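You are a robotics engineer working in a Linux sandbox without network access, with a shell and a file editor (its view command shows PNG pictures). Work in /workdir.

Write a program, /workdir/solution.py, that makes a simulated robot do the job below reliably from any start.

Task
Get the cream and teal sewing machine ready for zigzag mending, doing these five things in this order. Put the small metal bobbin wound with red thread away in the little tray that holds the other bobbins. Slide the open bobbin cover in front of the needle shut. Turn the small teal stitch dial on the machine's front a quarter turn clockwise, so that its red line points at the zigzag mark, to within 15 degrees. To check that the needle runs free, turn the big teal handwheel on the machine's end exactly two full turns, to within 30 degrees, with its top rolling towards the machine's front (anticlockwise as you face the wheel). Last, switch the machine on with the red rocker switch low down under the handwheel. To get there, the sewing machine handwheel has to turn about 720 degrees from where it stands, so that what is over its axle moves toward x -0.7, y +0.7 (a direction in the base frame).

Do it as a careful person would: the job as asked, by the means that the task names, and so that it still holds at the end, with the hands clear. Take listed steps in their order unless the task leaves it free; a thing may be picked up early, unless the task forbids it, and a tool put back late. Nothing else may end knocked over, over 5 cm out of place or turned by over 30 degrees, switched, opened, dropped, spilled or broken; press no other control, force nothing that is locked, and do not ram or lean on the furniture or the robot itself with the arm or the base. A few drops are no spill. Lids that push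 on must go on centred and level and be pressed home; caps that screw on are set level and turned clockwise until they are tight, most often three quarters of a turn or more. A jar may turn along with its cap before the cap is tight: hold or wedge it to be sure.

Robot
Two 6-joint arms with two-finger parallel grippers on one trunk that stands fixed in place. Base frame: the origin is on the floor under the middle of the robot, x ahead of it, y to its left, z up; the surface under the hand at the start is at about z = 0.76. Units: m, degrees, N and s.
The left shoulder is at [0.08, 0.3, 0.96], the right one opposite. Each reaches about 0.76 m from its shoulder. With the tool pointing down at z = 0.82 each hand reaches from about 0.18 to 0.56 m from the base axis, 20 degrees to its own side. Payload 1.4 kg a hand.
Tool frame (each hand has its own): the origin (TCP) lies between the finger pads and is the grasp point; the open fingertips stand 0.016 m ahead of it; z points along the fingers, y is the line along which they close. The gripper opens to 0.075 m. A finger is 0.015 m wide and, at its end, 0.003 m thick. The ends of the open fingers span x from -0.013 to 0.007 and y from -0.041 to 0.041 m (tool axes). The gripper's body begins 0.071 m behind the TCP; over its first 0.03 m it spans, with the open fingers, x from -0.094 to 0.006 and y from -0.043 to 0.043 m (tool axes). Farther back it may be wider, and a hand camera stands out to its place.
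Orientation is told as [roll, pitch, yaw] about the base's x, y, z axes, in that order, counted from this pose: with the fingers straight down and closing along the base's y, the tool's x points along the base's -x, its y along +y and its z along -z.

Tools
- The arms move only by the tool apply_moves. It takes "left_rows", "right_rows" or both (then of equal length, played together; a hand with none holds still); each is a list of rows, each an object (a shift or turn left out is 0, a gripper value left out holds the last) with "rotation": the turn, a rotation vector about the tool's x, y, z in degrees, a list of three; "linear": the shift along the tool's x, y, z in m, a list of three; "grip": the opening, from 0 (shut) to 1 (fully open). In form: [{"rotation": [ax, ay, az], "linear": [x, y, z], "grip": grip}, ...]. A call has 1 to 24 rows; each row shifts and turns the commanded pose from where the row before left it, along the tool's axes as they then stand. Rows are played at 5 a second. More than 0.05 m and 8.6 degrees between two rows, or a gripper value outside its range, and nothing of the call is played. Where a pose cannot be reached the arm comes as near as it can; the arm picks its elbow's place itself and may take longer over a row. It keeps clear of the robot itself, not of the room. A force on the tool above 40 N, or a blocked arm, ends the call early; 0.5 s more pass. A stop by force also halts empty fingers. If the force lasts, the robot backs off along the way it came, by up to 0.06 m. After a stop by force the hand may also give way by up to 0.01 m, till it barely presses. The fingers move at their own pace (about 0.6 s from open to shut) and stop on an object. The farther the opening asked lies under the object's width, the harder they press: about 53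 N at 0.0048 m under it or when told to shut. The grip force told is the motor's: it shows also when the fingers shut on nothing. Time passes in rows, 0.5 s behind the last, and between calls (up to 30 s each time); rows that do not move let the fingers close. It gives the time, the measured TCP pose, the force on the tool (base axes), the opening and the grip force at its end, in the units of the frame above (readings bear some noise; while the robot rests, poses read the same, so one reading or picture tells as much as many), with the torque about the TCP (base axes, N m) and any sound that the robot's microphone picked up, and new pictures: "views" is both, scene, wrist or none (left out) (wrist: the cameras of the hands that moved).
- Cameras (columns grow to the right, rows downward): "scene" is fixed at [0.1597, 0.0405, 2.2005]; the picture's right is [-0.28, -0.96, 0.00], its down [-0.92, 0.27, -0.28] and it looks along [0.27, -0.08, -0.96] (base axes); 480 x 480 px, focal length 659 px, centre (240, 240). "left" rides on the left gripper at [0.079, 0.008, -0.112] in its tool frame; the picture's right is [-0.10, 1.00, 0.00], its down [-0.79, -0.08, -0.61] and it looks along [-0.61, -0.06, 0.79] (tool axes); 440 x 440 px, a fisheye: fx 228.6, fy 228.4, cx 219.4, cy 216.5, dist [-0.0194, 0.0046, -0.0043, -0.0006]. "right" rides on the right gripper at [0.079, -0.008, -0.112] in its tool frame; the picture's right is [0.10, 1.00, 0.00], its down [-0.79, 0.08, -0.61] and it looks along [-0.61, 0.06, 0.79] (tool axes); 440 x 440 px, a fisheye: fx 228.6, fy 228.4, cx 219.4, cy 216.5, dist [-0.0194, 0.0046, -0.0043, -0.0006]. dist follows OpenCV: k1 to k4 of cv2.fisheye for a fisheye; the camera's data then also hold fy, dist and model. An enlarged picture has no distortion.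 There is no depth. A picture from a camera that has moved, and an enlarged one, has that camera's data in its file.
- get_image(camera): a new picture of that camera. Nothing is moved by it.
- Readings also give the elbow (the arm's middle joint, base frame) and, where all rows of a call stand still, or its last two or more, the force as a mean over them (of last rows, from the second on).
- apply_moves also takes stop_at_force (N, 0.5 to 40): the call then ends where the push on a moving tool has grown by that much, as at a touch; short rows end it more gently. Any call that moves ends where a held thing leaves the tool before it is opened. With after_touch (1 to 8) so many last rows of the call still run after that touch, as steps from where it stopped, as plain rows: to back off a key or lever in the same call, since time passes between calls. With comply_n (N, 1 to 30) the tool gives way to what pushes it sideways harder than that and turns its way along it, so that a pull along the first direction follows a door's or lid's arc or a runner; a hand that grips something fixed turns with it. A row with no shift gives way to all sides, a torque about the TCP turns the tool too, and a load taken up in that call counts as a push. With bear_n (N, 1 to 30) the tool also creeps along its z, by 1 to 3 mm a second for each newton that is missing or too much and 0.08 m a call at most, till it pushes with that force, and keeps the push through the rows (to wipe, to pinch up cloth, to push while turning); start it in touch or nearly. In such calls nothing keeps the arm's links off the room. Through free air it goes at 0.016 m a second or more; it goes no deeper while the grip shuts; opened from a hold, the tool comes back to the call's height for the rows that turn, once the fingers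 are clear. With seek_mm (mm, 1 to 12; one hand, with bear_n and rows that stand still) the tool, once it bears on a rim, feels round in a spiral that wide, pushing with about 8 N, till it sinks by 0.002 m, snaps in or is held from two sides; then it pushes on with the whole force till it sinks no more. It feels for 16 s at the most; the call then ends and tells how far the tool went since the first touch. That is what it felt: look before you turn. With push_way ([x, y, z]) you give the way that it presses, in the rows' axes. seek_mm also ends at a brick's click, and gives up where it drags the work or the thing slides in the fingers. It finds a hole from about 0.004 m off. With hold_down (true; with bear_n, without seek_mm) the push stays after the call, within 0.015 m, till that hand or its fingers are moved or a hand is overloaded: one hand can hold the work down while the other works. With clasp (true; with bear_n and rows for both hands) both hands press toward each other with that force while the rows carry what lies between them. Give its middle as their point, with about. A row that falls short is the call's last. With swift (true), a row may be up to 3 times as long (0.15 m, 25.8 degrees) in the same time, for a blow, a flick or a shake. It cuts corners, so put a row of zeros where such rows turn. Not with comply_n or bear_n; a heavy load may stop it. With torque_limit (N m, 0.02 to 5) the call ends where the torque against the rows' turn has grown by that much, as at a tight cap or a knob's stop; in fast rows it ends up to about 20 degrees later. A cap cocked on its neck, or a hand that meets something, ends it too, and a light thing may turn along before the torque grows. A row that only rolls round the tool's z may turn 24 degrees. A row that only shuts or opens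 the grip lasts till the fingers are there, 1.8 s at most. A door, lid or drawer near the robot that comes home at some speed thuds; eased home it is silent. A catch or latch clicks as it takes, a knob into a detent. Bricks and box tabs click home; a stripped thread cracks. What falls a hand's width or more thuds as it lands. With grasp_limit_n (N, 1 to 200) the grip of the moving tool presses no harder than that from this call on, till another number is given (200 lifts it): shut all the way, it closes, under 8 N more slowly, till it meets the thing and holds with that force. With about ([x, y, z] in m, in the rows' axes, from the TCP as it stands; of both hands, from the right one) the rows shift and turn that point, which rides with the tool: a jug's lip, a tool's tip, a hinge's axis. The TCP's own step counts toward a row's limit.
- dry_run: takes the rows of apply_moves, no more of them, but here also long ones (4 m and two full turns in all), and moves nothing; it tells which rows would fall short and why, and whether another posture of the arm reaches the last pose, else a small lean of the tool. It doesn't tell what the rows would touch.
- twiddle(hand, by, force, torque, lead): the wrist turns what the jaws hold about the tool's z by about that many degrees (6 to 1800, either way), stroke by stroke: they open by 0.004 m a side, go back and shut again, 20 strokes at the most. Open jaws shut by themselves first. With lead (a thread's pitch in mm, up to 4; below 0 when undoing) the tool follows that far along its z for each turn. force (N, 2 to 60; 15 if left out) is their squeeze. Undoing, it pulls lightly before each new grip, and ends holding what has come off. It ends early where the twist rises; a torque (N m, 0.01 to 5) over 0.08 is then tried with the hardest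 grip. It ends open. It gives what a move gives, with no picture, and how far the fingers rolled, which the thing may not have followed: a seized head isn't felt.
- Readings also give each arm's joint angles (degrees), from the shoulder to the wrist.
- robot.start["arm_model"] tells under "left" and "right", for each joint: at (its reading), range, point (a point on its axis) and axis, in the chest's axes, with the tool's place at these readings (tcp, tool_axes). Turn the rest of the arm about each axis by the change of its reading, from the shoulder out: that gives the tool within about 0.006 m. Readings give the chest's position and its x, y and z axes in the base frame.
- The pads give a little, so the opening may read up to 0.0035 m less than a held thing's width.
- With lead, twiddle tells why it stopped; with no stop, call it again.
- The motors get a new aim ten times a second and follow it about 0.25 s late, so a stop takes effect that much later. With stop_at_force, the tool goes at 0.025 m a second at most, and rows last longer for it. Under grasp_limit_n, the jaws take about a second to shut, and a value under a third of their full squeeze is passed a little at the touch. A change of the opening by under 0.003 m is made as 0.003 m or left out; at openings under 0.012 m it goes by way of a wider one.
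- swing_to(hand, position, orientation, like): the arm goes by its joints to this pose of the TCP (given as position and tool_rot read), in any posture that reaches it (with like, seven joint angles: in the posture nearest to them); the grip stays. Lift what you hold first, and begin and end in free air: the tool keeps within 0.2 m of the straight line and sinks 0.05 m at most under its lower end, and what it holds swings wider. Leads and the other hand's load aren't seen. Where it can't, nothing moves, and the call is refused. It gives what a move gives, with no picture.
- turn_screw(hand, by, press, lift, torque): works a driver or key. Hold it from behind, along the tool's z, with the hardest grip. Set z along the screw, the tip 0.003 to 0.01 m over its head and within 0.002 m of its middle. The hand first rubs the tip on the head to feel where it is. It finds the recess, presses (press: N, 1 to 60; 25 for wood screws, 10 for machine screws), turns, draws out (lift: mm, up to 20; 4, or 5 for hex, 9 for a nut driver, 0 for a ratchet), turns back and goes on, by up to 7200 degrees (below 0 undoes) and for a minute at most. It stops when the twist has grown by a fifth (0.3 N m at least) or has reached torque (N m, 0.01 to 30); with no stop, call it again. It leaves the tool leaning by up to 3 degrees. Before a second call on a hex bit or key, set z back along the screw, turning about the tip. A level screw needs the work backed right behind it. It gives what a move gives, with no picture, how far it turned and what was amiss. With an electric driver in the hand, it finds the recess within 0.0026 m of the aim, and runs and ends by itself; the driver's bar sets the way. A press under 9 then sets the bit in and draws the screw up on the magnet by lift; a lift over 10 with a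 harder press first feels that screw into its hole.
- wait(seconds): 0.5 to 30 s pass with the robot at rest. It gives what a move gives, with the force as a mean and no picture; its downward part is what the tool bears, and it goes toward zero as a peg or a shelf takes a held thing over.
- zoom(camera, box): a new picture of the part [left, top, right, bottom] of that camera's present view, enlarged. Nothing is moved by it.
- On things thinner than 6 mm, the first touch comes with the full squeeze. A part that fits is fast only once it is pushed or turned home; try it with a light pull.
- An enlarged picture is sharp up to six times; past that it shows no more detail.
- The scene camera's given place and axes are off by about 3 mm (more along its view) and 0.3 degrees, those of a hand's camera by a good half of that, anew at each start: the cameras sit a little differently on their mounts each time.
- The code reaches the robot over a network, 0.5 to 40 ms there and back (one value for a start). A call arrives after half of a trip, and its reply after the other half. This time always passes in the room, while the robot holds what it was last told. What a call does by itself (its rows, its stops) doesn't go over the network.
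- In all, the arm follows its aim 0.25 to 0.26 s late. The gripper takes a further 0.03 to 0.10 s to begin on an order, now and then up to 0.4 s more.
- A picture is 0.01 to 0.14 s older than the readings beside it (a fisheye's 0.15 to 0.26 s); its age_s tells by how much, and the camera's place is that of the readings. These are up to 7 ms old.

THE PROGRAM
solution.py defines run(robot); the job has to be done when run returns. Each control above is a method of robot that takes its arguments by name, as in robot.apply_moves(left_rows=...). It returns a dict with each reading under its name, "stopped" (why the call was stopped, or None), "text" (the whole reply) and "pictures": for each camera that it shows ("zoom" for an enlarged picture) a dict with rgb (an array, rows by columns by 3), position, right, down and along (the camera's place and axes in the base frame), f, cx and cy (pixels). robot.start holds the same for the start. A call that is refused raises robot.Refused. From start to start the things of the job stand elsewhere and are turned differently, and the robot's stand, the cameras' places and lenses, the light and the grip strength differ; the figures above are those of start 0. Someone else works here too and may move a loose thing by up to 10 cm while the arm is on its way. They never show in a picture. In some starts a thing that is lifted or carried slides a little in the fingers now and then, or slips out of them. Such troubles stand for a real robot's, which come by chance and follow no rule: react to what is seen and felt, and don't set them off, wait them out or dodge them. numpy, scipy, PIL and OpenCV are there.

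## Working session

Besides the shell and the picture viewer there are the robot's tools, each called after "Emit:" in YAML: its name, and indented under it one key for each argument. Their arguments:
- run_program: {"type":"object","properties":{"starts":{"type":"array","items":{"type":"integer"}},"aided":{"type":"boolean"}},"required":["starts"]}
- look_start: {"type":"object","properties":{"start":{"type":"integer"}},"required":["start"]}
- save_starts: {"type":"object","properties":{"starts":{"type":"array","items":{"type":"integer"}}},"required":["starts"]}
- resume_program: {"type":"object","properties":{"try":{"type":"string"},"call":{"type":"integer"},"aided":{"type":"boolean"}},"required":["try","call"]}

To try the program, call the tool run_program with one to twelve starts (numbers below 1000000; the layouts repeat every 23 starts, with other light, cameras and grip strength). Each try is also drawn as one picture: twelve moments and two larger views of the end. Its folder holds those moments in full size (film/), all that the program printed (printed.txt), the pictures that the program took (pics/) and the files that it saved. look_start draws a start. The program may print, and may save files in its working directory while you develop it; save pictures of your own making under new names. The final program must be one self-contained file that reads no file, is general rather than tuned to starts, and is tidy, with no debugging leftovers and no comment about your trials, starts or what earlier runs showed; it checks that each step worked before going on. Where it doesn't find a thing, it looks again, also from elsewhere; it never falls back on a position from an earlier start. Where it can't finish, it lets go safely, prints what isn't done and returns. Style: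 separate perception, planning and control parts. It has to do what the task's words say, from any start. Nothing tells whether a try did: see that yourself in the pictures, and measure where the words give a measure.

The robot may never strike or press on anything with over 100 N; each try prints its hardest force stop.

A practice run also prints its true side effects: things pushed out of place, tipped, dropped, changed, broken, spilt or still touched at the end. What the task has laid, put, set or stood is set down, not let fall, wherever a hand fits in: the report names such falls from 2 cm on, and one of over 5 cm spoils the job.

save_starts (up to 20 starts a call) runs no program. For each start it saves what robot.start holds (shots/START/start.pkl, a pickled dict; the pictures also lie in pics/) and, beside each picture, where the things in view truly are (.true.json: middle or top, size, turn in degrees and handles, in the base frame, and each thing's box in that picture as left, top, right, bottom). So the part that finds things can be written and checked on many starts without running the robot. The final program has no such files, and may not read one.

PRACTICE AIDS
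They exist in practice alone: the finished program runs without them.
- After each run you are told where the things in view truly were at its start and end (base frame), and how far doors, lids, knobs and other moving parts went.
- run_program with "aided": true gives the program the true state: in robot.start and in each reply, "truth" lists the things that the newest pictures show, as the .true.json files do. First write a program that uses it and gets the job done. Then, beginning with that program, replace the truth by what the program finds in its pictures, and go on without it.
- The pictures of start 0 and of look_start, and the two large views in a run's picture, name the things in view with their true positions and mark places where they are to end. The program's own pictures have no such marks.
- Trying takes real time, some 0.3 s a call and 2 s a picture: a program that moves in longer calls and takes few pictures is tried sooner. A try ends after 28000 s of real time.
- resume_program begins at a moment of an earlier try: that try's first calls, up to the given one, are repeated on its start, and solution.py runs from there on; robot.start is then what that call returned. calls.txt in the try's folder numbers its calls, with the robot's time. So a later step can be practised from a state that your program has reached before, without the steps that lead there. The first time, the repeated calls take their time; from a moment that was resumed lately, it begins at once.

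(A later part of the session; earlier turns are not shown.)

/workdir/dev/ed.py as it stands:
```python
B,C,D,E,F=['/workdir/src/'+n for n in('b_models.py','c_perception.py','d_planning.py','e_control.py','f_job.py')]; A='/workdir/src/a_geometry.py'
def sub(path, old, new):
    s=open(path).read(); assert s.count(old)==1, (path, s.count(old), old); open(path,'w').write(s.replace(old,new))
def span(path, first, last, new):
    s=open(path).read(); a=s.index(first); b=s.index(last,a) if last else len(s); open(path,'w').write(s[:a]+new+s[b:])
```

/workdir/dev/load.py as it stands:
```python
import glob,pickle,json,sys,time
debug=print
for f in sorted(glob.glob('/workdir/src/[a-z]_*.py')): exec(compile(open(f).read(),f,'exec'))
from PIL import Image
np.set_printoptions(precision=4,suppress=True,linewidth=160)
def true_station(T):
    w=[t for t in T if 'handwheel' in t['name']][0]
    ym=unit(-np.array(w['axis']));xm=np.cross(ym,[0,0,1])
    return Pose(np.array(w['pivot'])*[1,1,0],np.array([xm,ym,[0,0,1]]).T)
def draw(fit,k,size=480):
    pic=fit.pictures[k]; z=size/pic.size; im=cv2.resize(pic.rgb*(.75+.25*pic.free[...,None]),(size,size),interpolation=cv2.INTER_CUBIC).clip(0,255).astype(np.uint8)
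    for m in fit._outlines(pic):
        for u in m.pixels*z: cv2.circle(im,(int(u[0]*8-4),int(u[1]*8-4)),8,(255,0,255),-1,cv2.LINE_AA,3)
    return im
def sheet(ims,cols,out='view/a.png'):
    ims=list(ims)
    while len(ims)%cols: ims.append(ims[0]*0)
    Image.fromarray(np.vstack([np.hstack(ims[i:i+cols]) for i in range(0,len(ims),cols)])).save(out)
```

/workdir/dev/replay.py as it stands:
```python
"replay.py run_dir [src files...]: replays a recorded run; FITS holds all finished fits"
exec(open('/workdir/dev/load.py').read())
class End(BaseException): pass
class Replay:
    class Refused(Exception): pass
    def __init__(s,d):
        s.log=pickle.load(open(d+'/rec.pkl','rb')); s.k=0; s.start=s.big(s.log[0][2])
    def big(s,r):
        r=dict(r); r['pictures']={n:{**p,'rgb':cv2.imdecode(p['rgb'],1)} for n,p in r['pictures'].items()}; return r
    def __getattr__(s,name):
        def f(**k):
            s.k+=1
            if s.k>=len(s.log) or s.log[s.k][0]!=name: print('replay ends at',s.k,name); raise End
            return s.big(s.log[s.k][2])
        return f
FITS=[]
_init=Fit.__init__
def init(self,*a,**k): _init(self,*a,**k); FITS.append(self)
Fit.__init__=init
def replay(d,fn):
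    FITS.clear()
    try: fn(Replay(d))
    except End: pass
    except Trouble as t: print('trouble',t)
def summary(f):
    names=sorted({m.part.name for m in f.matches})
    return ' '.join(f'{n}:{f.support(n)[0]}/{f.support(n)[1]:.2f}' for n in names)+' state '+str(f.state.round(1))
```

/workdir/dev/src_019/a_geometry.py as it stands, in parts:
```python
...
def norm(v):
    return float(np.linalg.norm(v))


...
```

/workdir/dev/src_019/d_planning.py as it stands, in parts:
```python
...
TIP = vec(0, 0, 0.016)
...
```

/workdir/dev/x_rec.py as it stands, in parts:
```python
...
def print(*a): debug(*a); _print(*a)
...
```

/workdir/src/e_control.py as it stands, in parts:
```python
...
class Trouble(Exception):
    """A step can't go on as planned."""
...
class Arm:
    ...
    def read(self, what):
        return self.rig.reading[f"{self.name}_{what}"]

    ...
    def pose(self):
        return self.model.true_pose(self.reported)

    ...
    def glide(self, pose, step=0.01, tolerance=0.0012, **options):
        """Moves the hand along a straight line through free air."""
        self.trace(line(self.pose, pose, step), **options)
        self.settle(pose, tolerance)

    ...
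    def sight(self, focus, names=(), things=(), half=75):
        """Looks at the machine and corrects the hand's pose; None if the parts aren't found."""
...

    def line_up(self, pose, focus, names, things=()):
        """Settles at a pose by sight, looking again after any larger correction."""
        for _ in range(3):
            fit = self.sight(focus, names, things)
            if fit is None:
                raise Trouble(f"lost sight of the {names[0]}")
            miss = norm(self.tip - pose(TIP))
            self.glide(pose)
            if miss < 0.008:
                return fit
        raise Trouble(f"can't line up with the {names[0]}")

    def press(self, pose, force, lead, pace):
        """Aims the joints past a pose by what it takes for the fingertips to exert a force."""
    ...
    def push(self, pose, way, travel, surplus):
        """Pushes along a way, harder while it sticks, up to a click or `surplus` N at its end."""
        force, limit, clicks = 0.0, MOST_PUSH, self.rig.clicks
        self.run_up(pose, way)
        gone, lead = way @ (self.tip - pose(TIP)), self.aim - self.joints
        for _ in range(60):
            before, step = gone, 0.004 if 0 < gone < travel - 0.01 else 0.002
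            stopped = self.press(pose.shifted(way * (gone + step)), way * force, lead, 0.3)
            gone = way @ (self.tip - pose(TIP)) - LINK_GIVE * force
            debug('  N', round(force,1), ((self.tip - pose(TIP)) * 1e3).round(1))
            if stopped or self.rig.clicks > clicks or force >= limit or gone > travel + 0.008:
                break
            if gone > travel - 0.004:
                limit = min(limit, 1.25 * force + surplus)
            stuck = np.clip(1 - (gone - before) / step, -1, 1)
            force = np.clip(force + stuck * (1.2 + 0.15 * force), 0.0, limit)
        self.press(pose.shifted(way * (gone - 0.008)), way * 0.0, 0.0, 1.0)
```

```bash
cd /workdir && cat src/f_job.py
```

```text
# --------------------------------------------------------------------------------------
# The job
# --------------------------------------------------------------------------------------

class Step:
    """A part of the job. `do` may be called again after trouble, and ends with its own check."""
    title = ""

    def __init__(self, rig):
        self.rig, self.arm = rig, None

    def use(self, arm):
        self.rig.make_way_for(arm)
        self.arm = arm

    def choose(self, point, plan, attempt):
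        """One of the options that `plan` gives the nearest arm that has any, by turns."""
        for arm in self.rig.arms_by(point):
            options = plan(arm.model)
            if options:
                self.use(arm)
                return options[attempt % len(options)]
        raise Trouble("it is out of reach")


class PushStep(Step):
    """A step that pushes a part of the machine with the shut fingertips."""

    def __init__(self, rig):
        super().__init__(rig)
        self.way_out = None

    def poke(self, pose, way, travel, surplus, name, things=()):
        arm, point = self.arm, pose(TIP)
        stand_off, start = push_approach(pose, way)
        arm.travel(stand_off, 0)
        self.way_out = stand_off
        arm.line_up(stand_off, point, [name], things)
        arm.glide(start, tolerance=0.002)
        arm.line_up(start, point, [name], things)
        arm.push(pose, way, travel, surplus)
        arm.trace(line(arm.pose, start))
        self.let_go()

    def let_go(self):
        if self.way_out:
            self.arm.trace(line(self.arm.pose, self.way_out))
            self.way_out = None


class StowBobbin(Step):
    title = "put the red bobbin in the tray"
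    SEARCH = [(-0.22, 0.28), (-0.2, 0.12), (-0.22, 0.45), (-0.34, 0.28), (-0.34, 0.1), (-0.2, -0.05)]
    GAP, HOVER, CARRY = 0.04, 0.05, 0.037

    def __init__(self, rig):
        super().__init__(rig)
        self.tray = self.foot = self.taken_at = None

    def find_bobbin(self, near, within):
        """The bobbin's foot in the arm's latest view, or None."""
        arm = self.arm
        foot = locate_bobbin(arm.view, arm.pose, near, within)
        if foot is None and self.foot is not None:
            foot = locate_toppled_bobbin(arm.view[0], arm.pose, self.foot, 0.15)
        debug(' bobbin', foot if foot is None else (foot * 1e3).round(1), (arm.model.error[:3] * 1e3).round(1), arm.model.error[3:].round(1))
        return foot

    def search(self):
        """Looks over the desk, from place to place, until it has seen the tray and the bobbin."""
        tray = foot = None
        places = [vec(x, y, DESK) for x, y in self.SEARCH]
        for focus in places if self.foot is None else [self.foot] + places:
            self.use(self.rig.arms_by(focus)[0])
            arm = self.arm
            arm.find_bearings()
            for _ in itertools.islice(arm.tour(focus, unit((-0.5, 0, 1)), 0.22, FULL_GAP), 2):
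                arm.sight(focus, half=100)
                tray = tray or locate_tray(arm.view, arm.pose)
                foot = self.find_bobbin(focus, 0.3) if foot is None else foot
                if tray and foot is not None:
                    self.tray, self.foot = tray, foot
                    return
        raise Trouble("can't find the bobbin" if tray else "can't find the tray")

    def stowed(self):
        return np.all(np.abs(self.tray.inverse(self.foot)[:2]) < TRAY_INNER_HALF - 0.004)

    def sight_tray(self, focus, slack=0.0015, half=75):
        tray = make_tray(self.tray, slack)
        fit = self.arm.sight(focus, ["tray"], [tray], half)
        if fit:
            self.tray = fit.pose(tray)
        return fit

    def measure_spot(self):
        if not self.sight_tray(self.tray(Z * TRAY_FLOOR), 0.004, 100):
            return None
        spot, room = free_spot(self.arm.view[-1], self.arm.pose, self.tray)
        debug(' spot', (spot * 1e3).round(1), round(room * 1e3, 1), (self.tray.p * 1e3).round(1))
        return spot + Z * TRAY_FLOOR if room > BOBBIN_RADIUS + 0.003 else None

    def close_in(self, R, height, tolerance):
        """Brings the fingers by sight to a height over the bobbin."""
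        arm = self.arm
        arm.glide(pinch_at(self.foot + Z * height, R))
        for _ in range(3):
            arm.sight(self.foot, things=[make_tray(self.tray, 0.0015)], half=60)
            foot = self.find_bobbin(self.foot * (1, 1, 0) + Z * DESK, 0.03)
            if foot is None or norm(foot - self.foot) > 0.03:
                raise Trouble("the bobbin is no longer where it was")
            self.foot, pose = foot, pinch_at(foot + Z * height, R)
            miss = norm(arm.tip - pose(TIP))
            arm.glide(pose)
            if miss < tolerance:
                return
        raise Trouble("can't line up with the bobbin")

    def pick(self, R):
        arm = self.arm
        arm.travel(pinch_at(self.foot + Z * self.HOVER, R), self.GAP)
        self.close_in(R, self.HOVER, 0.015)
        self.close_in(R, 0.012, 0.004)
        arm.glide(pinch_at(self.foot, R), 0.005)
        arm.grip(0, grasp_limit_n=25)
        debug(' gap', arm.gap, ((arm.tip - pinch_at(self.foot, R)(TIP)) * 1e3).round(1))
        self.check_hold()
        self.taken_at = arm.pose

    def holds(self):
        return 0.007 < self.arm.gap < 2 * BOBBIN_RADIUS + 0.004

    def check_hold(self):
        if not self.holds():
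            raise Trouble("the bobbin isn't between the fingers")

    def place(self, spot):
        """Carries the bobbin just over the tray's rim, and sets it on the floor."""
        arm = self.arm

        def holding_at(foot):
            return self.taken_at.shifted(foot - self.foot)

        arm.glide(holding_at(self.foot + Z * self.CARRY), 0.005, 0.003)
        for _ in range(3):
            above = holding_at(self.tray(spot * (1, 1, 0)) + Z * (DESK + self.CARRY))
            arm.creep(above)
            self.check_hold()
            if not self.sight_tray(self.tray(spot)):
                raise Trouble("the tray is no longer where it was")
            miss = (arm.tip - holding_at(self.tray(spot))(TIP))
            debug(' over', (miss * 1e3).round(1), arm.gap)
            if norm(miss[:2]) < 0.004:
                break
        goal = self.tray(spot)
        arm.glide(holding_at(goal + Z * 0.012), 0.005)
        arm.glide(holding_at(goal + Z * 0.002), 0.003)
        arm.trace(line(arm.pose, holding_at(goal - Z * 0.001), 0.002))
        debug(' down', ((arm.tip - holding_at(goal)(TIP)) * 1e3).round(1), arm.gap)
        self.foot = goal
        self.release()

    def release(self):
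        arm, self.taken_at = self.arm, None
        arm.grip(max(arm.gap + 0.007, 2 * BOBBIN_RADIUS + 0.005), rest=3)
        arm.trace(line(arm.pose, arm.pose.shifted(Z * self.HOVER), 0.006))

    def do(self, attempt):
        self.search()
        if self.stowed():
            return
        spot = self.arm.inspect(self.tray(Z * TRAY_FLOOR), Z, self.measure_spot,
                                "a free place in the tray")
        R = self.choose(self.foot, lambda model: pinching_axes(
            model, self.foot, self.tray(spot), self.tray, self.GAP), attempt // 2)
        self.arm.find_bearings()
        self.pick(R)
        self.place(spot)
        self.search()
        if not self.stowed():
            raise Trouble("the bobbin isn't in the tray")

    def let_go(self):
        """Sets the bobbin back where it was taken from, if it is still held, and opens."""
        arm = self.arm
        if self.taken_at:
            arm.grip(0, rest=5)
        if self.taken_at and self.holds():
            above = self.taken_at.shifted(Z * self.CARRY)
            arm.glide(arm.pose.shifted(Z * max(0.005, above.p[2] - arm.pose.p[2])), 0.005, 0.003)
            arm.creep(above)
            arm.glide(self.taken_at, 0.004, 0.002)
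        if arm:
            self.release()


class ShutCover(PushStep):
    title = "slide the bobbin cover shut"

    def measure(self):
        cover = make_cover(COVER_TRAVEL / 2, COVER_TRAVEL / 2)
        fit = self.arm.sight(TAB_SHUT - X * COVER_TRAVEL / 3, ["tab"], [cover], 85)
        debug(' cover', fit and round(-fit.pose(cover).p[0] * 1e3, 1), fit and fit.support("plate"))
        return -fit.pose(cover).p[0] if fit and fit.sees("plate") else None

    def opening(self):
        return self.arm.inspect(TAB_SHUT, unit((-1, 0, 1.2)), self.measure, "the cover")

    def do(self, attempt):
        self.use(self.rig.arms_by(TAB_SHUT)[0])
        opening = max(self.opening(), 0.0)
        point = TAB_SHUT - X * opening
        pose = self.choose(point, lambda model: pushing_poses(
            model, point, X, opening, "cover"), attempt // 2)
        self.poke(pose, X, opening, 2 + 6 * attempt, "tab", [make_cover(opening, 0.001)])
        if self.opening() > 0.002:
            raise Trouble("the cover isn't quite shut")


class TurnKnob(Step):
    """Turns a knob in strokes, and keeps count of its angle by the mark on its face."""
    BATCH = 240.0

    def __init__(self, rig, title, knob, goal, tolerance, from_top):
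        super().__init__(rig)
        self.title, self.knob, self.goal, self.tolerance = title, knob, goal, tolerance
        self.grip, self.mark = None, 0.0 if from_top else None
        self.turned = self.uncounted = 0.0

    def read_mark(self):
        fit = self.arm.sight(self.knob.face, [self.knob.name])
        return fit and mark_angle(fit.pictures[-1], self.arm.pose, self.knob)

    def count(self):
        mark = self.arm.inspect(self.knob.face, -self.knob.inward, self.read_mark,
                                f"the mark on the {self.knob.name}")
        if self.mark is not None:
            self.turned += self.uncounted / 2 + wrap(mark - self.mark - self.uncounted / 2)
        debug('count', round(self.turned, 1), round(self.uncounted, 1), self.rig.reading['clock'])
        self.mark, self.uncounted = mark, 0.0

    def take_hold(self, angle):
        """Slides the open fingers over the knob, anew if one catches on its edge, and shuts."""
        arm, knob = self.arm, self.knob
        hold, stand_off = self.grip.pose(angle), self.grip.pose(angle, STAND_OFF)
        arm.travel(stand_off, FULL_GAP)
        for _ in range(4):
            arm.line_up(stand_off, knob.face, [knob.name])
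            if arm.slide_in(hold, knob.inward, knob.height - 0.005):
                break
            arm.trace(line(arm.pose, stand_off))
        else:
            raise Trouble(f"the fingers catch on the {knob.name}")
        arm.settle(hold, 0.002)
        before = arm.tip  # DEBUG
        arm.grip(0, grasp_limit_n=25)
        debug(' hold', arm.gap, ((before - hold(TIP)) * 1e3).round(1), ((arm.tip - before) * 1e3).round(1))
        if abs(arm.gap - knob.width) > 0.005:
            raise Trouble(f"the fingers missed the {knob.name}")

    def stroke(self, size):
        """Turns in short steps, each from where the knob holds the hand."""
        arm, first, steps = self.arm, self.arm.pose, math.ceil(abs(size) / 16)
        self.uncounted += size
        for k in range(1, steps + 1):
            step = size * k / steps - first.twist_to(arm.pose)[3:] @ self.knob.axis
            arm.trace([self.grip.turned(arm.pose, step * share) for share in (1 / 3, 2 / 3, 1)])

    def turn(self, lack):
        """Turns by what is lacking if one stroke does that, or else by a countable part of it."""
        grip, span = self.grip, self.grip.last - self.grip.first
        by = lack if abs(lack) <= span else min(0.85 * lack, self.BATCH)
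        strokes = math.ceil(abs(by) / span)
        size = by / strokes
        for _ in range(strokes):
            self.take_hold((grip.first + grip.last - size) / 2)
            self.stroke(size)
            self.let_go()

    def do(self, attempt):
        options = [(cost, arm, grip) for arm in self.rig.arms
                   for cost, grip in knob_grips(arm.model, self.knob)]
        if not options:
            raise Trouble(f"the {self.knob.name} is out of reach")
        options.sort(key=lambda option: option[0])
        _, arm, self.grip = options[attempt // 2 % len(options)]
        debug(arm.name, self.grip.tilt, self.grip.first, self.grip.last)
        self.use(arm)
        self.count()
        for _ in range(8):
            lack = self.goal - self.turned
            if abs(lack) < self.tolerance:
                return
            self.turn(lack)
            self.count()
        raise Trouble(f"the {self.knob.name} doesn't follow the hand")

    def let_go(self):
        """Opens, and leaves the knob along its axis so as not to drag it round."""
        arm = self.arm
        if arm:
            arm.grip(FULL_GAP)
            if norm(arm.tip - self.knob.face) < STAND_OFF:
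                arm.trace(line(arm.pose, arm.pose.shifted(-self.knob.inward * STAND_OFF)))


class SwitchOn(PushStep):
    title = "switch the machine on"

    def measure(self):
        arm = self.arm
        fit = arm.sight(np.mean(DISPLAY, axis=0), ["dial"], half=50)
        return fit and display_lit(fit.pictures[-1], arm.pose)

    def is_on(self):
        return self.arm.inspect(np.mean(DISPLAY, axis=0), -X, self.measure, "the display")

    def do(self, attempt):
        pose = self.choose(SWITCH_TOP, lambda model: pushing_poses(
            model, SWITCH_TOP, Y, 0), attempt // 2)
        if attempt and self.is_on():
            return
        self.poke(pose, Y, 0.002, MOST_PUSH, "switch")
        if not self.is_on():
            raise Trouble("the display stays dark")


def find_machine(rig):
    """The machine's pose, from the first view that shows it well enough."""
    def views():
        yield Picture(rig.robot.start["pictures"]["scene"], rig.gains["scene"])
        for arm in rig.arms:
            lookout = Pose(arm.chain.root + (0.2, -0.08 * arm.chain.sign, 0.35), aimed(0, 65))
            arm.follow(joint_line(arm.joints, arm.chain.joints(lookout)))
        for camera in ("scene", "left", "right"):
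            yield rig.picture(camera)

    for arm in rig.arms:
        arm.trace(line(arm.pose, arm.pose.shifted(0.08 * Z), 0.025))
    for picture in views():
        station = locate_machine([picture], guess_machine(picture))
        if station:
            return station
    raise Trouble("can't find the sewing machine")


def carry_out(step, attempts=6):
    """Tries a step until its check passes; gives the last trouble if it never does."""
    for attempt in range(attempts):
        try:
            step.do(attempt)
            debug('done', step.title, step.rig.reading['clock'])
            return None
        except Trouble as trouble:
            print(f"Trying to {step.title}: {trouble}.")
            last = trouble
        with contextlib.suppress(Trouble):
            step.let_go()
    return last


def run(robot):
    rig = Rig(robot)
    steps = [StowBobbin(rig), ShutCover(rig),
             TurnKnob(rig, "set the dial to zigzag", DIAL, 90, 7, from_top=True),
             TurnKnob(rig, "turn the handwheel twice round", WHEEL, 720, 12, from_top=False),
             SwitchOn(rig)]
    try:
        station = find_machine(rig)
        for arm in rig.arms:
            arm.model.station = station
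        while steps and not carry_out(steps[0]):
            steps.pop(0)
        for arm in rig.arms:
            arm.park()
    except Trouble as trouble:
        print(f"Stopped: {trouble}.")
    print("Not done: " + "; ".join(step.title for step in steps) + "." if steps else "All done.")
```

```bash
cd /workdir && ls runs | tail -20 && cat dev/t_aim.py && cat dev/x_rec.py && tail -60 runs/019_start58/log.txt
```

```text
016_start25
016_start26
016_start32
017_start23
017_start28
017_start30
017_start31
017_start35
017_start43
018_start46
018_start50
018_start51
018_start55
018_start57
018_start66
019_start53
019_start58
019_start69
019_start72
019_start84
"t_aim.py run_dir lo:hi : aims against joints, by replay with the run's own solution"
import sys
src=open(sys.argv[1]+'/solution.py').read().split('\nimport pickle\n')[0]
exec(open('/workdir/dev/load.py').read().replace("for f in sorted","exec(src)\nfor f in [] and sorted"))
exec(open('/workdir/dev/replay.py').read().replace("exec(open('/workdir/dev/load.py').read())",""))
import io,contextlib,traceback
lo,hi=map(int,sys.argv[2].split(':'))
R=Replay(sys.argv[1]); R.log=R.log[:hi+1]; out=[]
_p=Arm.play
def play(self,aims,*a,**k):
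    r=_p(self,aims,*a,**k)
    if R.k>lo:
        who=[f.name for f in traceback.extract_stack()][-4:-1]
        out.append(f"{R.k-1} {'>'.join(who)} q {self.joints.round(1)} lead {(self.aim-self.joints).round(1)} cmd-read {((self.model.station.R.T@(self.chain.pose(self.aim)(TIP)-self.reported(TIP)))*1e3).round(0)} tip {(self.tip*1e3).round(0)}")
    return r
Arm.play=play
with contextlib.redirect_stdout(io.StringIO()):
    try: run(R)
    except End: pass
print('\n'.join(out))

import pickle
np.set_printoptions(precision=4, suppress=True, linewidth=160)
LOG=[]
def debug(*a): LOG.append(' '.join(map(str,a)))
_print=print
def print(*a): debug(*a); _print(*a)
class Recorder:
    def __init__(s,robot): s._r=robot; s.start=robot.start; s.Refused=robot.Refused; s.log=[]
    def __getattr__(s,name):
        def f(**k):
            r=getattr(s._r,name)(**k); s.log.append((name,k,r))
            if r.get('stopped'): print('STOP',len(s.log),r['stopped'])
            if name=='apply_moves' and r.get('heard'): debug('HEARD',len(s.log),r['heard'])
            return r
        return f
    def save(s):
        open('log.txt','w').write('\n'.join(LOG)+'\n')
        def small(r):
            r=dict(r); r['pictures']={n:{**p,'rgb':cv2.imencode('.png',np.asarray(p['rgb'],np.uint8))[1]} for n,p in r.get('pictures',{}).items()}; return r
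        pickle.dump([('start',{},small(s.start))]+[(n,k,small(r)) for n,k,r in s.log],open('rec.pkl','wb'))
main=run
def run(robot):
    import traceback
    rec=Recorder(robot)
    global debug
    debug=lambda *a: LOG.append('%4d '%len(rec.log)+' '.join(map(str,a)))
    try: main(rec)
    except Exception: print(traceback.format_exc()[-900:])
    finally: rec.save()
 617   R [ 0.2 -2.3  0.5] [ 0.3  0.1  1.  -0.7  0.3 -0. ]
 618   S [-0.3  0.9 -0.6]
 619  hold 0.071 [-0.3  0.9 -0.6] [-0.2 -0.  -1.6]
 628   V ['wheel'] True (64, np.float64(0.7619047619047619)) 0.21 [ 0.  -0.1 -0.2 -0.   0.   0.1]
 633   V ['wheel'] True (60, np.float64(0.7228915662650602)) 0.22 [-0.  -0.1  0.2  0.1  0.2 -0.2]
 640   R [  0.6 -15.1  -0.2] [ 0.   0.5  0.1 -0.  -0.  -0. ]
 641   R [  1.6 -14.3  -0.3] [ 0.2  0.   1.  -0.5  0.2 -0.1]
 642   R [  0.8 -10.9  -0.4] [ 0.4 -0.4  1.8 -1.   0.6 -0.2]
 643   R [ 0.6 -5.9 -3.5] [ 0.3 -0.6  1.7 -0.9  0.3 -0.1]
 644   R [-0.7 -1.3 -5.6] [ 0.1 -0.6  0.9 -0.7 -0.1 -0.1]
 645   S [-0.2 -5.1  0.2]
 648  hold 0.071 [ 1.  -0.7 -0.6] [-0.5  0.2 -1.6]
 659   V ['wheel'] True (172, np.float64(0.945054945054945)) 1.0 [1.1 0.5 0.9 0.5 0.3 0.2]
 659 count 697.7 180.8 870.3
 665   V ['wheel'] True (55, np.float64(0.7333333333333333)) 1.0 [-0.4 -0.4 -0.8 -0.4  0.1 -0.3]
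 673   V ['wheel'] True (57, np.float64(0.7307692307692307)) 0.23 [-0.  -0.1 -0.7 -0.1  0.4  0.2]
 677   R [  0.  -19.5   1.4] [ 0.5 -0.6  0.2 -0.1  0.6 -0.2]
 678   R [ -0.4 -13.7   1.1] [ 0.4 -0.4 -0.  -0.1  0.1 -0.2]
 679   R [-0.8 -9.4  6.7] [ 0.3  0.1 -0.   0.2 -0.  -0.2]
 680   R [-1.2 -7.7  4.5] [ 0.4  0.7 -0.4  0.3  0.2 -0.2]
 681   R [ 0.8 -0.4  1.3] [ 0.3  0.2  0.5  0.3  0.3 -0.1]
 682   S [-1.7  0.4 -2.1]
 685  hold 0.0714 [ 0.5  0.6 -1. ] [-0.1 -0.5 -0.7]
 695   V ['wheel'] True (172, np.float64(0.8865979381443299)) 1.0 [ 0.5  0.4  1.   0.4 -0.2  0.2]
 695 count 723.4 22.3 925.6
 695 done turn the handwheel twice round 925.6
 700   V ['switch'] True (179, np.float64(0.685823754789272)) 1.0 [-1.5 -0.6 -0.1 -0.8  0.2 -0.1]
 708   V ['switch'] True (163, np.float64(0.6059479553903345)) 0.36 [-1.6  0.2 -0.4 -0.4  0.6  0.1]
 711 STOP 711 stopped in row 4 (right hand): the force on the tool passed its limit at 40 N (the readings are from after the stop); the commanded pose is now the measured one
 711 Trying to switch the machine on: the right hand met something.
 712 STOP 712 stopped in row 5 (right hand): the force on the tool passed its limit at 40 N (the readings are from after the stop); the commanded pose is now the measured one
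 717   V ['dial'] False (195, np.float64(0.7926829268292683)) 1.0 [ 0.9 -0.3 -0.1 -0.2 -0.7  0. ]
 721   V ['dial'] True (176, np.float64(0.8110599078341014)) 1.0 [ 1.1 -0.  -0.5  0.  -0.4  0. ]
 721 display [0.0015 0.0026 0.0038] 1.0
 725   V ['switch'] True (192, np.float64(0.7164179104477612)) 0.83 [-0.6  0.4  0.5  0.3  0.1 -0.1]
 733   V ['switch'] True (188, np.float64(0.7175572519083969)) 0.27 [-0.6 -0.4 -0.5  0.1  0.   0. ]
 746   V ['switch'] True (181, np.float64(0.7098039215686275)) 0.26 [-0.5 -1.1  0.1 -0.1 -0.1 -0.1]
 753   R [ -0.  -15.2  -1.1] [ 0.2  1.2 -0.2  0.5  0.2  0.3]
 754   R [  1.5 -13.9   1.6] [0.3 0.7 1.  0.  0.4 0.5]
 755   R [-1.9 -9.2 -8.6] [ 0.2  0.1  1.  -0.4  0.4  0.6]
 756   R [ 1.6 -6.2  7.1] [ 0.2  0.3  1.6 -0.9  0.3  0.6]
 757   R [-0.2 -2.9 -0.7] [ 0.3  0.5  1.1 -0.4  0.2  0.6]
 758   N 0.0 [ 0.6 -0.6  1.3]
 759   N 0.0 [ 1.1 -0.2  1.4]
 760   N 1.0 [1.8 0.9 0.8]
 761   N 1.7 [2.8 1.8 1.2]
 762   N 2.7 [3.5 2.8 0. ]
 763   N 3.8 [ 2.9  3.9 -0.7]
 764   N 4.8 [ 3.5  4.8 -1.7]
 765   N 6.2 [ 2.9  6.1 -1.8]
 766   N 7.3 [ 3.8  7.1 -1.8]
 767   N 8.9 [ 4.2  8.9 -2.1]
 768   N 9.8 [ 4.1  9.9 -2.1]
 769 HEARD 769 click
 769   N 11.5 [ 2.8 13.  -1. ]
 777   V ['dial'] False (195, np.float64(0.7707509881422925)) 0.98 [ 0.5 -0.3  0.2 -0.5 -0.4  0.1]
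 781   V ['dial'] True (182, np.float64(0.8161434977578476)) 0.92 [ 0.7 -0.1 -0.3 -0.3 -0.1  0.1]
 781 display [0.4442 0.5376 0.5905] 1.0
 781 done switch the machine on 1045.6
 783 All done.
```

```bash
cd /workdir && python dev/t_aim.py runs/019_start58 695:758 2>&1 | cut -c1-220
```

```text
696 poke>travel>follow q [ 7.3 68.9 46.7  1.7 57.  10.5] lead [ 0.2  0.8 -0.1  0.5 -0.  -0. ] cmd-read [ -3.   1. -10.] tip [-20. -50. 847.]
700 glide>trace>follow q [ 7.1 75.6 35.1  4.  55.3 13.1] lead [-0.1  1.5 -2.4  1.3 -0.6 -0. ] cmd-read [ 1. -0. -3.] tip [-20. -50. 848.]
701 glide>settle>ease q [ 7.  76.7 32.3  4.9 54.9 12.9] lead [-0.   1.3 -1.5  1.4 -0.6 -0.3] cmd-read [-2.  0. -7.] tip [-16. -50. 852.]
702 glide>settle>ease q [ 7.2 77.2 33.1  6.4 54.7 12.8] lead [ 0.  -1.1  0.3 -0.1 -0.4 -0.3] cmd-read [ 1.  1. 12.] tip [-24. -49. 837.]
703 glide>settle>ease q [ 7.  76.7 31.8  5.1 54.9 12.8] lead [ 0.  -1.3  1.6 -0.4  0.1 -0.3] cmd-read [-1. -0.  6.] tip [-16. -50. 855.]
704 glide>settle>ease q [ 7.1 76.6 33.9  4.8 54.9 12.8] lead [ 0.1 -1.5  0.9 -0.3  0.1 -0.3] cmd-read [ 1.  1. 12.] tip [-20. -50. 843.]
708 glide>trace>follow q [ 6.9 78.5 28.7  6.  54.6 13.5] lead [-0.1  1.6 -1.7  1.1 -0.2 -0.1] cmd-read [-0. -1. -9.] tip [-19. -49. 853.]
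709 glide>settle>ease q [ 6.9 79.5 27.9  6.7 54.6 13.2] lead [-0.1  1.5 -2.1  1.1 -0.2 -0.2] cmd-read [ 1. -1. -5.] tip [-20. -49. 845.]
710 glide>settle>ease q [ 7.  81.5 28.2  8.3 54.6 13.3] lead [0. 0. 0. 0. 0. 0.] cmd-read [-0.  0.  1.] tip [-28. -50. 814.]
711 let_go>trace>follow q [ 6.9 79.7 28.1  7.  54.7 13.1] lead [0. 0. 0. 0. 0. 0.] cmd-read [0. 0. 0.] tip [-21. -50. 840.]
713 tour>travel>follow q [ 36.   46.5  84.9 -32.2 124.7   7.4] lead [-0.2  1.1 -0.6  1.4 -0.6  1. ] cmd-read [  1.  -0. -14.] tip [-126.   56.  927.]
717 tour>travel>follow q [ 25.   42.5  98.5 -43.6  99.2  46.4] lead [-0.1 -0.3  0.2  0.9 -0.3  1.1] cmd-read [-1. -1. -2.] tip [-122.   30.  919.]
721 poke>travel>follow q [ 8.  67.3 48.  -4.4 60.5 16.4] lead [-0.2  2.7 -2.4  2.6 -0.7 -0.1] cmd-read [ -3.  -1. -22.] tip [-15. -50. 867.]
725 glide>trace>follow q [ 7.6 70.7 42.6 -0.7 60.  15.2] lead [-0.   1.2 -0.5  0.9 -0.1 -0.1] cmd-read [ -3.  -1. -14.] tip [-15. -50. 859.]
726 glide>settle>ease q [ 7.7 71.2 41.8  0.5 60.  15.4] lead [ 0.1  1.4  0.3  0.1 -0.1  0.2] cmd-read [ -4.   1. -19.] tip [-17. -49. 856.]
727 glide>settle>ease q [ 7.7 71.6 42.4  0.  60.  15.4] lead [ 0.1  1.1  0.5 -0.5 -0.1  0.2] cmd-read [ -3.   1. -16.] tip [-18. -49. 848.]
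728 glide>settle>ease q [ 7.8 71.4 42.8 -0.5 60.1 15.4] lead [ 0.  -0.5  0.3 -0.3 -0.2  0.2] cmd-read [-0.  1.  4.] tip [-18. -49. 850.]
729 glide>settle>ease q [ 7.7 71.  42.1  0.  60.  15.4] lead [-0.1 -0.1  0.2  0.  -0.1  0.2] cmd-read [-1. -1. -1.] tip [-16. -49. 858.]
733 glide>trace>follow q [ 7.8 71.7 39.2  1.3 60.1 15.3] lead [ 0.1  0.9  1.2 -0.1  0.2  0.2] cmd-read [ -5.   0. -21.] tip [-14. -48. 866.]
734 glide>settle>ease q [ 7.8 72.5 41.2  1.5 60.3 15.4] lead [ 0.1  0.5  0.9 -1.   0.   0.2] cmd-read [-2.  1. -9.] tip [-21. -50. 840.]
735 glide>settle>ease q [ 8.  72.2 39.3  0.6 60.3 15.4] lead [-0.1 -0.6  1.3 -0.8 -0.3  0.2] cmd-read [-1.  0.  0.] tip [-13. -47. 861.]
736 glide>settle>ease q [ 7.7 72.  41.   1.6 60.2 15.5] lead [-0.  -0.5  1.1 -0.5 -0.3  0.1] cmd-read [-2.  0.  0.] tip [-20. -51. 847.]
737 glide>settle>ease q [ 7.8 71.5 38.8  1.6 60.  15. ] lead [ 0.1 -0.   1.8 -1.3 -0.1  0.2] cmd-read [-3.  1. -9.] tip [-13. -49. 871.]
738 glide>trace>follow q [ 9.4 74.4 41.6 -3.2 61.6 16. ] lead [ 0.3  2.1 -1.6  0.1  0.3  0.5] cmd-read [  0.   2. -13.] tip [-18. -32. 828.]
739 glide>settle>ease q [ 9.5 77.1 38.  -2.6 61.7 16. ] lead [0.3 1.  0.4 0.2 0.4 0.6] cmd-read [ -4.   2. -15.] tip [-14. -31. 821.]
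740 glide>settle>ease q [ 9.6 76.2 39.8 -2.  61.8 16.5] lead [ 0.2 -0.7  0.6 -0.4  0.3  0.3] cmd-read [-0.  2.  5.] tip [-19. -31. 817.]
741 glide>settle>ease q [ 9.4 75.7 40.6 -2.9 61.9 15.9] lead [ 0.  -0.5  0.1 -0.1  0.2  0.1] cmd-read [ 1. -0.  6.] tip [-18. -34. 819.]
742 glide>settle>ease q [ 9.5 75.7 39.6 -2.7 61.9 16.1] lead [ 0.1  0.7  0.1  0.3 -0.3  0.3] cmd-read [-3.  2. -9.] tip [-15. -32. 826.]
746 glide>trace>follow q [ 9.7 76.8 37.2 -1.2 61.8 16.1] lead [ 0.2  0.8  0.3 -0.1 -0.2  0.5] cmd-read [ -4.   3. -12.] tip [-16. -32. 827.]
747 glide>settle>ease q [ 9.8 77.2 36.6 -0.9 61.8 16.6] lead [ 0.1  0.6  1.7 -1.  -0.2  0.2] cmd-read [ -5.   1. -17.] tip [-15. -31. 827.]
748 glide>settle>ease q [ 9.7 77.4 37.6 -1.6 61.8 16.1] lead [ 0.2 -0.8  2.  -1.1 -0.2  0. ] cmd-read [-3.  2. -1.] tip [-17. -32. 818.]
749 glide>settle>ease q [ 9.8 77.1 38.9 -2.  61.9 16.2] lead [ 0.1 -0.9  1.1 -0.7 -0.3  0.3] cmd-read [-1.  2.  6.] tip [-20. -32. 813.]
750 glide>settle>ease q [ 9.8 76.5 36.9 -1.7 61.6 16.3] lead [ 0.1 -0.4  0.7  0.3 -0.1  0.3] cmd-read [-3.  2. -2.] tip [-14. -30. 835.]
751 run_up>trace>follow q [10.  76.7 37.8 -1.4 62.1 16.5] lead [ 0.3  1.3 -0.1  0.4  0.2  0.3] cmd-read [ -4.   3. -17.] tip [-17. -29. 825.]
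752 run_up>step_to>ease q [10.4 77.6 37.  -1.4 62.3 16.5] lead [ 0.2  1.2 -0.2  0.5  0.2  0.3] cmd-read [ -4.   2. -15.] tip [-18. -25. 819.]
753 run_up>step_to>ease q [10.5 78.3 35.2 -0.5 62.4 16.5] lead [0.3 0.7 1.  0.  0.4 0.5] cmd-read [ -5.   2. -17.] tip [-16. -24. 822.]
754 run_up>step_to>ease q [11.  78.8 35.6 -0.4 62.8 16.7] lead [ 0.2  0.1  1.  -0.4  0.4  0.6] cmd-read [-3.  2. -7.] tip [-20. -19. 812.]
755 run_up>step_to>ease q [11.2 78.2 34.4  0.  63.3 17. ] lead [ 0.2  0.3  1.6 -0.9  0.3  0.6] cmd-read [ -4.   1. -15.] tip [-16. -16. 828.]
756 run_up>step_to>ease q [11.5 78.7 34.8 -0.6 63.5 17.1] lead [ 0.3  0.5  1.1 -0.4  0.2  0.6] cmd-read [ -4.   2. -13.] tip [-18. -13. 820.]
757 poke>push>press q [11.8 79.  34.  -0.4 63.7 17.2] lead [ 0.2  0.6  0.8 -0.   0.1  0.5] cmd-read [ -5.   2. -14.] tip [-17. -10. 822.]
```

```bash
cd /workdir && ls dev | tr '\n' ' '; echo; grep -h "  R " runs/01[89]_*/log.txt | wc -l; cat > dev/t_runup.py <<'E'
"t_runup.py dirs : lateral error at the end of each run-up"
import sys,re,numpy as np
for d in sys.argv[1:]:
    L=open(d+'/log.txt').read().split('\n'); out=[]; cur=[]
    for l in L:
        m=re.match(r'\s*\d+\s+R \[([^\]]*)\]',l)
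        if m: cur.append([float(x) for x in m.group(1).split()])
        elif cur:
            c=np.array(cur); ax=np.argmax(np.abs(c[0]-c[-1])[:2]); lat=np.delete(c,ax,1)
            out.append('%.0f/%.0f'%(np.linalg.norm(lat,axis=1).max(),np.linalg.norm(lat[-1]))); cur=[]
    print(d[5:],' '.join(out))
E
python dev/t_runup.py runs/019_* runs/018_*
```

```text
ba.py ba2.py ba2_states.pkl ba3.py ba4.py ba_finger.py base.py e1.py e2.py e3.py ed.py errs.pkl fake.py kin0.py load.py mk.sh params.json params2.json r1.py r2.py r3.py replay.py sheet.py src_015 src_016 src_017 src_018 src_019 sw_views.pkl t_aim.py t_bias.py t_cal.py t_cal2.py t_calls.py t_chain.py t_clear.py t_clutter.py t_cue.py t_desk.py t_err.py t_fric.py t_hand.py t_knob.py t_lag.py t_mark.py t_ov.py t_plan.py t_plan2.py t_push.py t_reach.py t_refit.py t_scene.py t_shadow.py t_show.py t_sv.py t_sw.py t_tab.py t_tint.py t_tip.py t_v.py t_wheelreach.py tabviews.pkl tile.py track0.py views.py x1.py x2.py x3.py x4.py x5.py x_common.py x_rec.py 
800
019_start53 2/0 2/2 3/1 2/1 1/1 5/1 8/2 6/1 4/1 6/5 5/1 2/2
019_start58 4/1 10/1 12/3 14/2 4/2 10/1 4/3 5/0 6/6 3/3 4/1 8/1 4/1 11/4 7/3 10/4 8/3 4/1 6/6 7/2 9/1
019_start69 2/1 3/1 1/1 2/1 2/1 2/0 3/2 2/1 3/1 4/4 2/1 1/0 2/1
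019_start72 3/1 2/0 2/2 4/1 2/2 2/2 2/1 2/1 4/2 2/2 3/0 2/1 1/1
019_start84 2/1 4/1 2/2 2/1 2/2 2/0 4/1 3/3 4/4 4/2 3/1 2/2 2/1
018_start46 3/1 3/1 2/1 3/2 2/1 3/2 2/0 2/2 2/2 2/2 1/1 2/1 2/1
018_start50 1/0 3/1 5/2 2/1 1/1 3/2 2/1 3/0 4/4 3/1 2/2 4/1 2/1
018_start51 1/0 2/1 2/0 2/1 3/1 1/1 2/2 2/1 1/1 2/1 2/1 3/1 2/1
018_start55 2/1 3/1 8/1 5/1 2/1 13/3 0/0 3/3 6/2 7/1 3/1 9/3 1/1 3/1 2/2 3/2 1/1 2/1 4/1 3/1 3/1 5/3 3/3
018_start57 2/1 3/1 2/1 1/1 2/1 1/0 2/1 2/1 1/1 5/1 2/1 2/2 2/2
018_start66 3/2 2/2 6/1 5/5 7/5 7/1 3/2 8/1 5/3 4/1 3/3 9/5 4/0
```

```bash
cd /workdir && cat > /tmp/reg.py <<'E'
import sys,re,numpy as np
for d in sys.argv[1:]:
    L=open(d+'/log.txt').read().split('\n'); P=[]; cur=[]
    for l in L:
        m=re.match(r'\s*\d+\s+R \[([^\]]*)\]',l)
        if m: cur.append([float(x) for x in m.group(1).split()])
        elif cur:
            z=np.array(cur)[:,2]; P+=list(zip(z,z[1:])); cur=[]
    P=np.array(P); a=P[:,0]@P[:,1]/(P[:,0]@P[:,0])
    print(d[5:],'a %.2f rms %.1f mean %.1f'%(a,np.sqrt((P[:,1]**2).mean()),P[:,1].mean()))
E
python /tmp/reg.py runs/019_* runs/018_*; cat dev/x5.py | head -40
```

```text
019_start53 a 0.01 rms 2.5 mean 0.4
019_start58 a 0.18 rms 4.1 mean 0.8
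019_start69 a -0.27 rms 1.2 mean 0.1
019_start72 a -0.05 rms 1.4 mean -0.0
019_start84 a -0.19 rms 1.5 mean 0.2
018_start46 a -0.37 rms 1.3 mean 0.2
018_start50 a 0.25 rms 1.7 mean 0.4
018_start51 a -0.35 rms 1.0 mean 0.1
018_start55 a 0.27 rms 3.1 mean 0.7
018_start57 a -0.15 rms 1.3 mean 0.2
018_start66 a 0.41 rms 3.5 mean 1.1

def now(robot,name,cam='scene'):
    r=robot.get_image(camera=cam)
    return [t.get('now') for t in r.get('truth',[]) if name in t['name']]
def run(robot):
    rig=Rig(robot); rig.room=Room(find_machine(rig))
    c=ShutCover(rig); P=Arm.press; n=[0]
    def press(self,pose,*a):
        r=P(self,pose,*a); n[0]+=1
        if n[0]%4==0 and self.name=='left':
            e,sg=self.error,self.sighted; cv=make_cover(-(pose(TIP)-TAB_SHUT)[0],.004); t0=self.tip; f=self.sight(pose(TIP),[],[cv])
            print('    seen',f and ((self.tip-TAB_SHUT)*1e3).round(1),'read',((t0-TAB_SHUT)*1e3).round(1),f and round(f.pose(cv).p[0]*1e3,1)); self.error,self.sighted=e,sg
        return r
    Arm.press=press; carry_out(c,1); Arm.press=P
    w=TurnKnob(rig,'w',WHEEL,250,100,False)
    for name in('grip','follow'):
        def wrap_(F,name):
            def f(self,*a,**k):
                r=F(self,*a,**k)
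                if w.uncounted and (name=='grip' or len(a[0])>8): print('  ',name,now(robot,'handwheel'),self.gap,self.read('wrist_force'),(self.tip*1e3).round(1))
                return r
            return f
        setattr(Arm,name,wrap_(getattr(Arm,name),name))
    carry_out(w,1)
    carry_out(SwitchOn(rig),1)
```

```bash
cd /workdir && python - <<'E'
exec(open('dev/ed.py').read())
sub(E,"if gone > travel - 0.004:","if gone > 0.7 * travel:")
span(E,"    def line_up(","    def press(",'''    def line_up(self, pose, focus, names, things=()):
        """Gets close to a pose by sight, looking again after any larger correction."""
        for _ in range(3):
            if not self.sight(focus, names, things):
                raise Trouble(f"lost sight of the {names[0]}")
            miss = norm(self.tip - pose(TIP))
            self.glide(pose, tolerance=0.004)
            if miss < 0.012:
                return
        raise Trouble(f"can't line up with the {names[0]}")

''')
sub(F,"arm.glide(start, tolerance=0.002)","arm.glide(start, tolerance=0.006)")
E
head -50 runs/019_start72/log.txt | cut -c1-170; grep -h -E "gap|down|over" runs/01[789]_*/log.txt | grep -v cover | cut -c1-100 | head -70
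```

```text
   8   V ['head', 'dial'] True (133, np.float64(0.7869822485207101)) 1.0 [-0.4  1.8 -0.5 -2.3  0.5  0.2]
  13   V () True (26, np.float64(0.896551724137931)) 1.0 [ 0.9  0.5 -0.1  0.6  0.6  0.8]
  13  bobbin [-222.2  307.2  762.6] [ 5.1 22.4 -5.5] [-6.1  3.8  3.8]
  17   V ['tray'] True (133, np.float64(0.9172413793103448)) 0.68 [-1.7 -1.3 -1.4  0.3 -2.2 -0.  -3.2 -3.2  1.4]
  17  spot [-17.4 -14.1   0. ] 18.3 [-249.7  373.6    0. ]
  27   V () True (118, np.float64(0.7108433734939759)) 1.0 [ 0.7 -0.3  0.3  0.2 -0.2 -0.1  0.6 -0.6 -0. ]
  27  bobbin [-233.5  295.2  760.9] [  0.3  11.2 -11.9] [-4.9 -2.3  3.2]
  35   V () True (121, np.float64(0.7245508982035929)) 0.35 [ 0.2 -0.2  0.5  0.   0.  -0.   0.6 -0.2  0.4]
  35  bobbin [-234.1  295.6  761.1] [  0.8  10.4 -10. ] [-4.9 -2.2  3.2]
  47   V () True (44, np.float64(0.4536082474226804)) 0.28 [-0.   0.8 -0.2 -0.2  0.4  0.   0.1 -0.6 -1.2]
  47  bobbin [-230.9  301.3  759. ] [  0.7  12.7 -10.7] [-5.1 -1.8  3.2]
  55   V () False (41, np.float64(0.43617021276595747)) 0.22 [ 0.   0.1  0.  -0.2 -0.2 -0.3  0.3 -0.6 -1.5]
  55  bobbin [-231.1  301.5  759.2] [  0.7  12.7 -10.7] [-5.1 -1.8  3.2]
  64  gap 0.0197 [-1.8 -1.4 -1. ]
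  67   C [ 0.2 -2.   0.1] 56.0
  68   C [ 0.1 -0.   0.8] 57.0
  69   C [-1.3 -0.8  1.3] 57.0
  70   C [ 4.   2.  13.7] 55.0
  71   C [0.2 2.  3.3] 55.0
  72   C [-1.3 -1.3 -4. ] 55.0
  75   V ['tray'] True (121, np.float64(0.6612021857923497)) 0.29 [-0.3 -0.5  0.4  0.3 -0.5 -0.7 -2.  -0.1 -0.4]
  75  over [ 1.1 -2.5 30.1] 0.0197
  84  down [ 0.5  1.  -1.3] 0.0197
  91   V () True (85, np.float64(0.8854166666666666)) 1.0 [-1.   0.3 -0.4 -0.2  0.3  0.7]
  91  bobbin [-277.1  357.   764.9] [-10.6  13.8 -13.5] [-5.5 -1.3  5. ]
  91 done put the red bobbin in the tray 122.9
  95   V ['tab'] True (226, np.float64(0.8560606060606061)) 1.0 [ 1.1  0.9 -1.  -0.2  0.  -1.5 -1. ]
  95  cover 41.0 (88, np.float64(0.9166666666666666))
  99   V ['tab'] True (231, np.float64(0.8020833333333334)) 0.91 [ 0.4 -0.4  0.2 -0.8  0.8 -0.9  0.4]
 107   V ['tab'] True (217, np.float64(0.7431506849315068)) 0.28 [ 0.1  0.5 -0.3 -0.  -0.1 -0.6  0.5]
 114   V ['tab'] True (108, np.float64(0.42857142857142855)) 0.29 [-0.6  1.6  0.2  0.   0.2 -1.  -1.1]
 118   R [-14.8   1.5   2.5] [ 0.   0.7 -0.1  0.6 -0.4 -0.2]
 119   R [-12.7  -1.3   0.6] [ 0.   1.  -0.6  0.9 -0.2 -0.3]
 120   R [-9.6  0.8  0.6] [ 0.2  0.8 -0.2  0.9  0.3 -0.3]
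 121   R [-6.  -0.8  0.1] [ 0.1  1.  -0.5  0.9  0.  -0.2]
 122   R [-2.8 -0.6  0.6] [ 0.   1.2 -0.7  1.1 -0.2 -0.2]
 123   N 0.0 [-1.1  0.1 -1.2]
 124   N 0.2 [ 0.4 -0.1 -1.3]
 125   N 0.5 [ 3.4  0.  -0.9]
 126   N 0.9 [ 6.2 -0.  -0.8]
 127   N 1.3 [ 9.3 -0.3 -0.7]
 128   N 1.7 [12.4 -0.6 -0.6]
 129   N 2.0 [15.8 -0.7 -0.7]
 130   N 2.3 [20.1 -1.  -0.5]
 131   N 2.2 [24.  -0.9 -0.4]
 132   N 2.3 [28.9 -1.2 -0.4]
 133   N 1.9 [33.3 -0.8 -0.2]
 134   N 1.7 [35.8 -0.4  0.1]
 135   N 1.3 [37.6 -0.5 -0.2]
 136   N 1.4 [38.9 -0.5 -0.2]
  33  gap 0.0186 [ 1.1  0.5 -1.6]
  38  over [ 5.  -3.5 29.3] 0.0186
  41  over [ 0.7 -0.5 31.4] 0.0186
  45  down [0.5 1.  1. ] 0.0186
  36  gap 0.0187 [-1.3  0.3  1.1]
  44  over [ 1.4 -5.9 31.2] 0.0187
  51  over [ 0.6 -1.2 29.1] 0.0187
  60  down [-1.6  0.6 -1.3] 0.0187
  38  gap 0.02 [-0.6  0.6 -1.6]
  45  over [ 3.7  1.2 31.5] 0.02
  52  down [-1.3 -0.2 -0.4] 0.02
  38  gap 0.019 [ 2.4 -1.6  4.1]
  45  over [ 0.4 -5.7 29.4] 0.019
  51  over [-0.8 -0.9 31.5] 0.019
  60  down [ 0.9 -0.6 -0. ] 0.019
  39  gap 0.0197 [-1.6  0.6  0.5]
  47  over [-1.6 -1.  29.7] 0.0197
  52  down [-1.4 -0.4 -1.5] 0.0197
  39  gap 0.0195 [ 0.5  1.4 -0.8]
  48  over [-9.5 -3.4 22.2] 0.0195
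 104  gap 0.0185 [-0.8  0.8 -1.4]
 113  over [-0.8  1.  28.9] 0.0185
 116  down [ 0.7 -0.7 -0.5] 0.0185
  38  gap 0.0198 [ 2.4  0.5 -0.7]
  49  over [ 5.6  2.8 28.2] 0.0198
  56  over [-0.7 -2.3 28.3] 0.0198
  66  down [0.6 0.  1.5] 0.0198
  51  gap 0.0184 [-1.4  0.6 -0.9]
  56  over [ 5.7 -3.7 33.1] 0.0184
  62  over [-0.4  0.  30.8] 0.0184
  73  down [1.7 0.2 1.7] 0.0184
  29  gap 0.0193 [-0.1  1.5 -0.1]
  38  over [ 3.7 -6.  27.7] 0.0193
  44  over [-0.2 -0.6 31.2] 0.0193
  48  down [-0.7 -0.4 -1.5] 0.0193
  33  gap 0.0196 [-0.4 -0.3 -0.2]
  40  over [ 4.6 -3.1 31.8] 0.0194
  47  over [-0.5  1.7 31. ] 0.0194
  51  down [2.7 1.5 1.5] 0.0194
  35  gap 0.02 [-0.8 -0.5 -0.1]
  40  over [-1.3  2.  29. ] 0.02
  51  down [ 0.6 -0.9 -2. ] 0.02
  52  gap 0.0186 [ 1.4 -0.2  1.9]
  65  over [ 0.5 -6.5 32.2] 0.0186
  69  over [ 3.  -1.6 34.5] 0.0186
  76  down [ 0.2  0.1 -1.2] 0.0186
  42  gap 0.0191 [ 0.   0.  -0.6]
  56  over [ 2.8 -5.8 31.3] 0.0191
  60  over [-0.7 -3.6 32.5] 0.0191
  67  down [-2.7  0.2 -1.2] 0.0191
  46  gap 0.0195 [-1.5  1.2 -1.8]
  63  over [ 1.5 -3.2 33. ] 0.0195
  73  down [1.9 0.4 1.4] 0.0195
  64  gap 0.0197 [-1.8 -1.4 -1. ]
  75  over [ 1.1 -2.5 30.1] 0.0197
  84  down [ 0.5  1.  -1.3] 0.0197
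  41  gap 0.0199 [ 0.3  0.2 -0.9]
  55  over [ 1.5 -3.8 34.5] 0.0199
  59  over [ 0.7 -1.4 34.7] 0.0199
  62  down [2.  0.2 2.1] 0.0199
```

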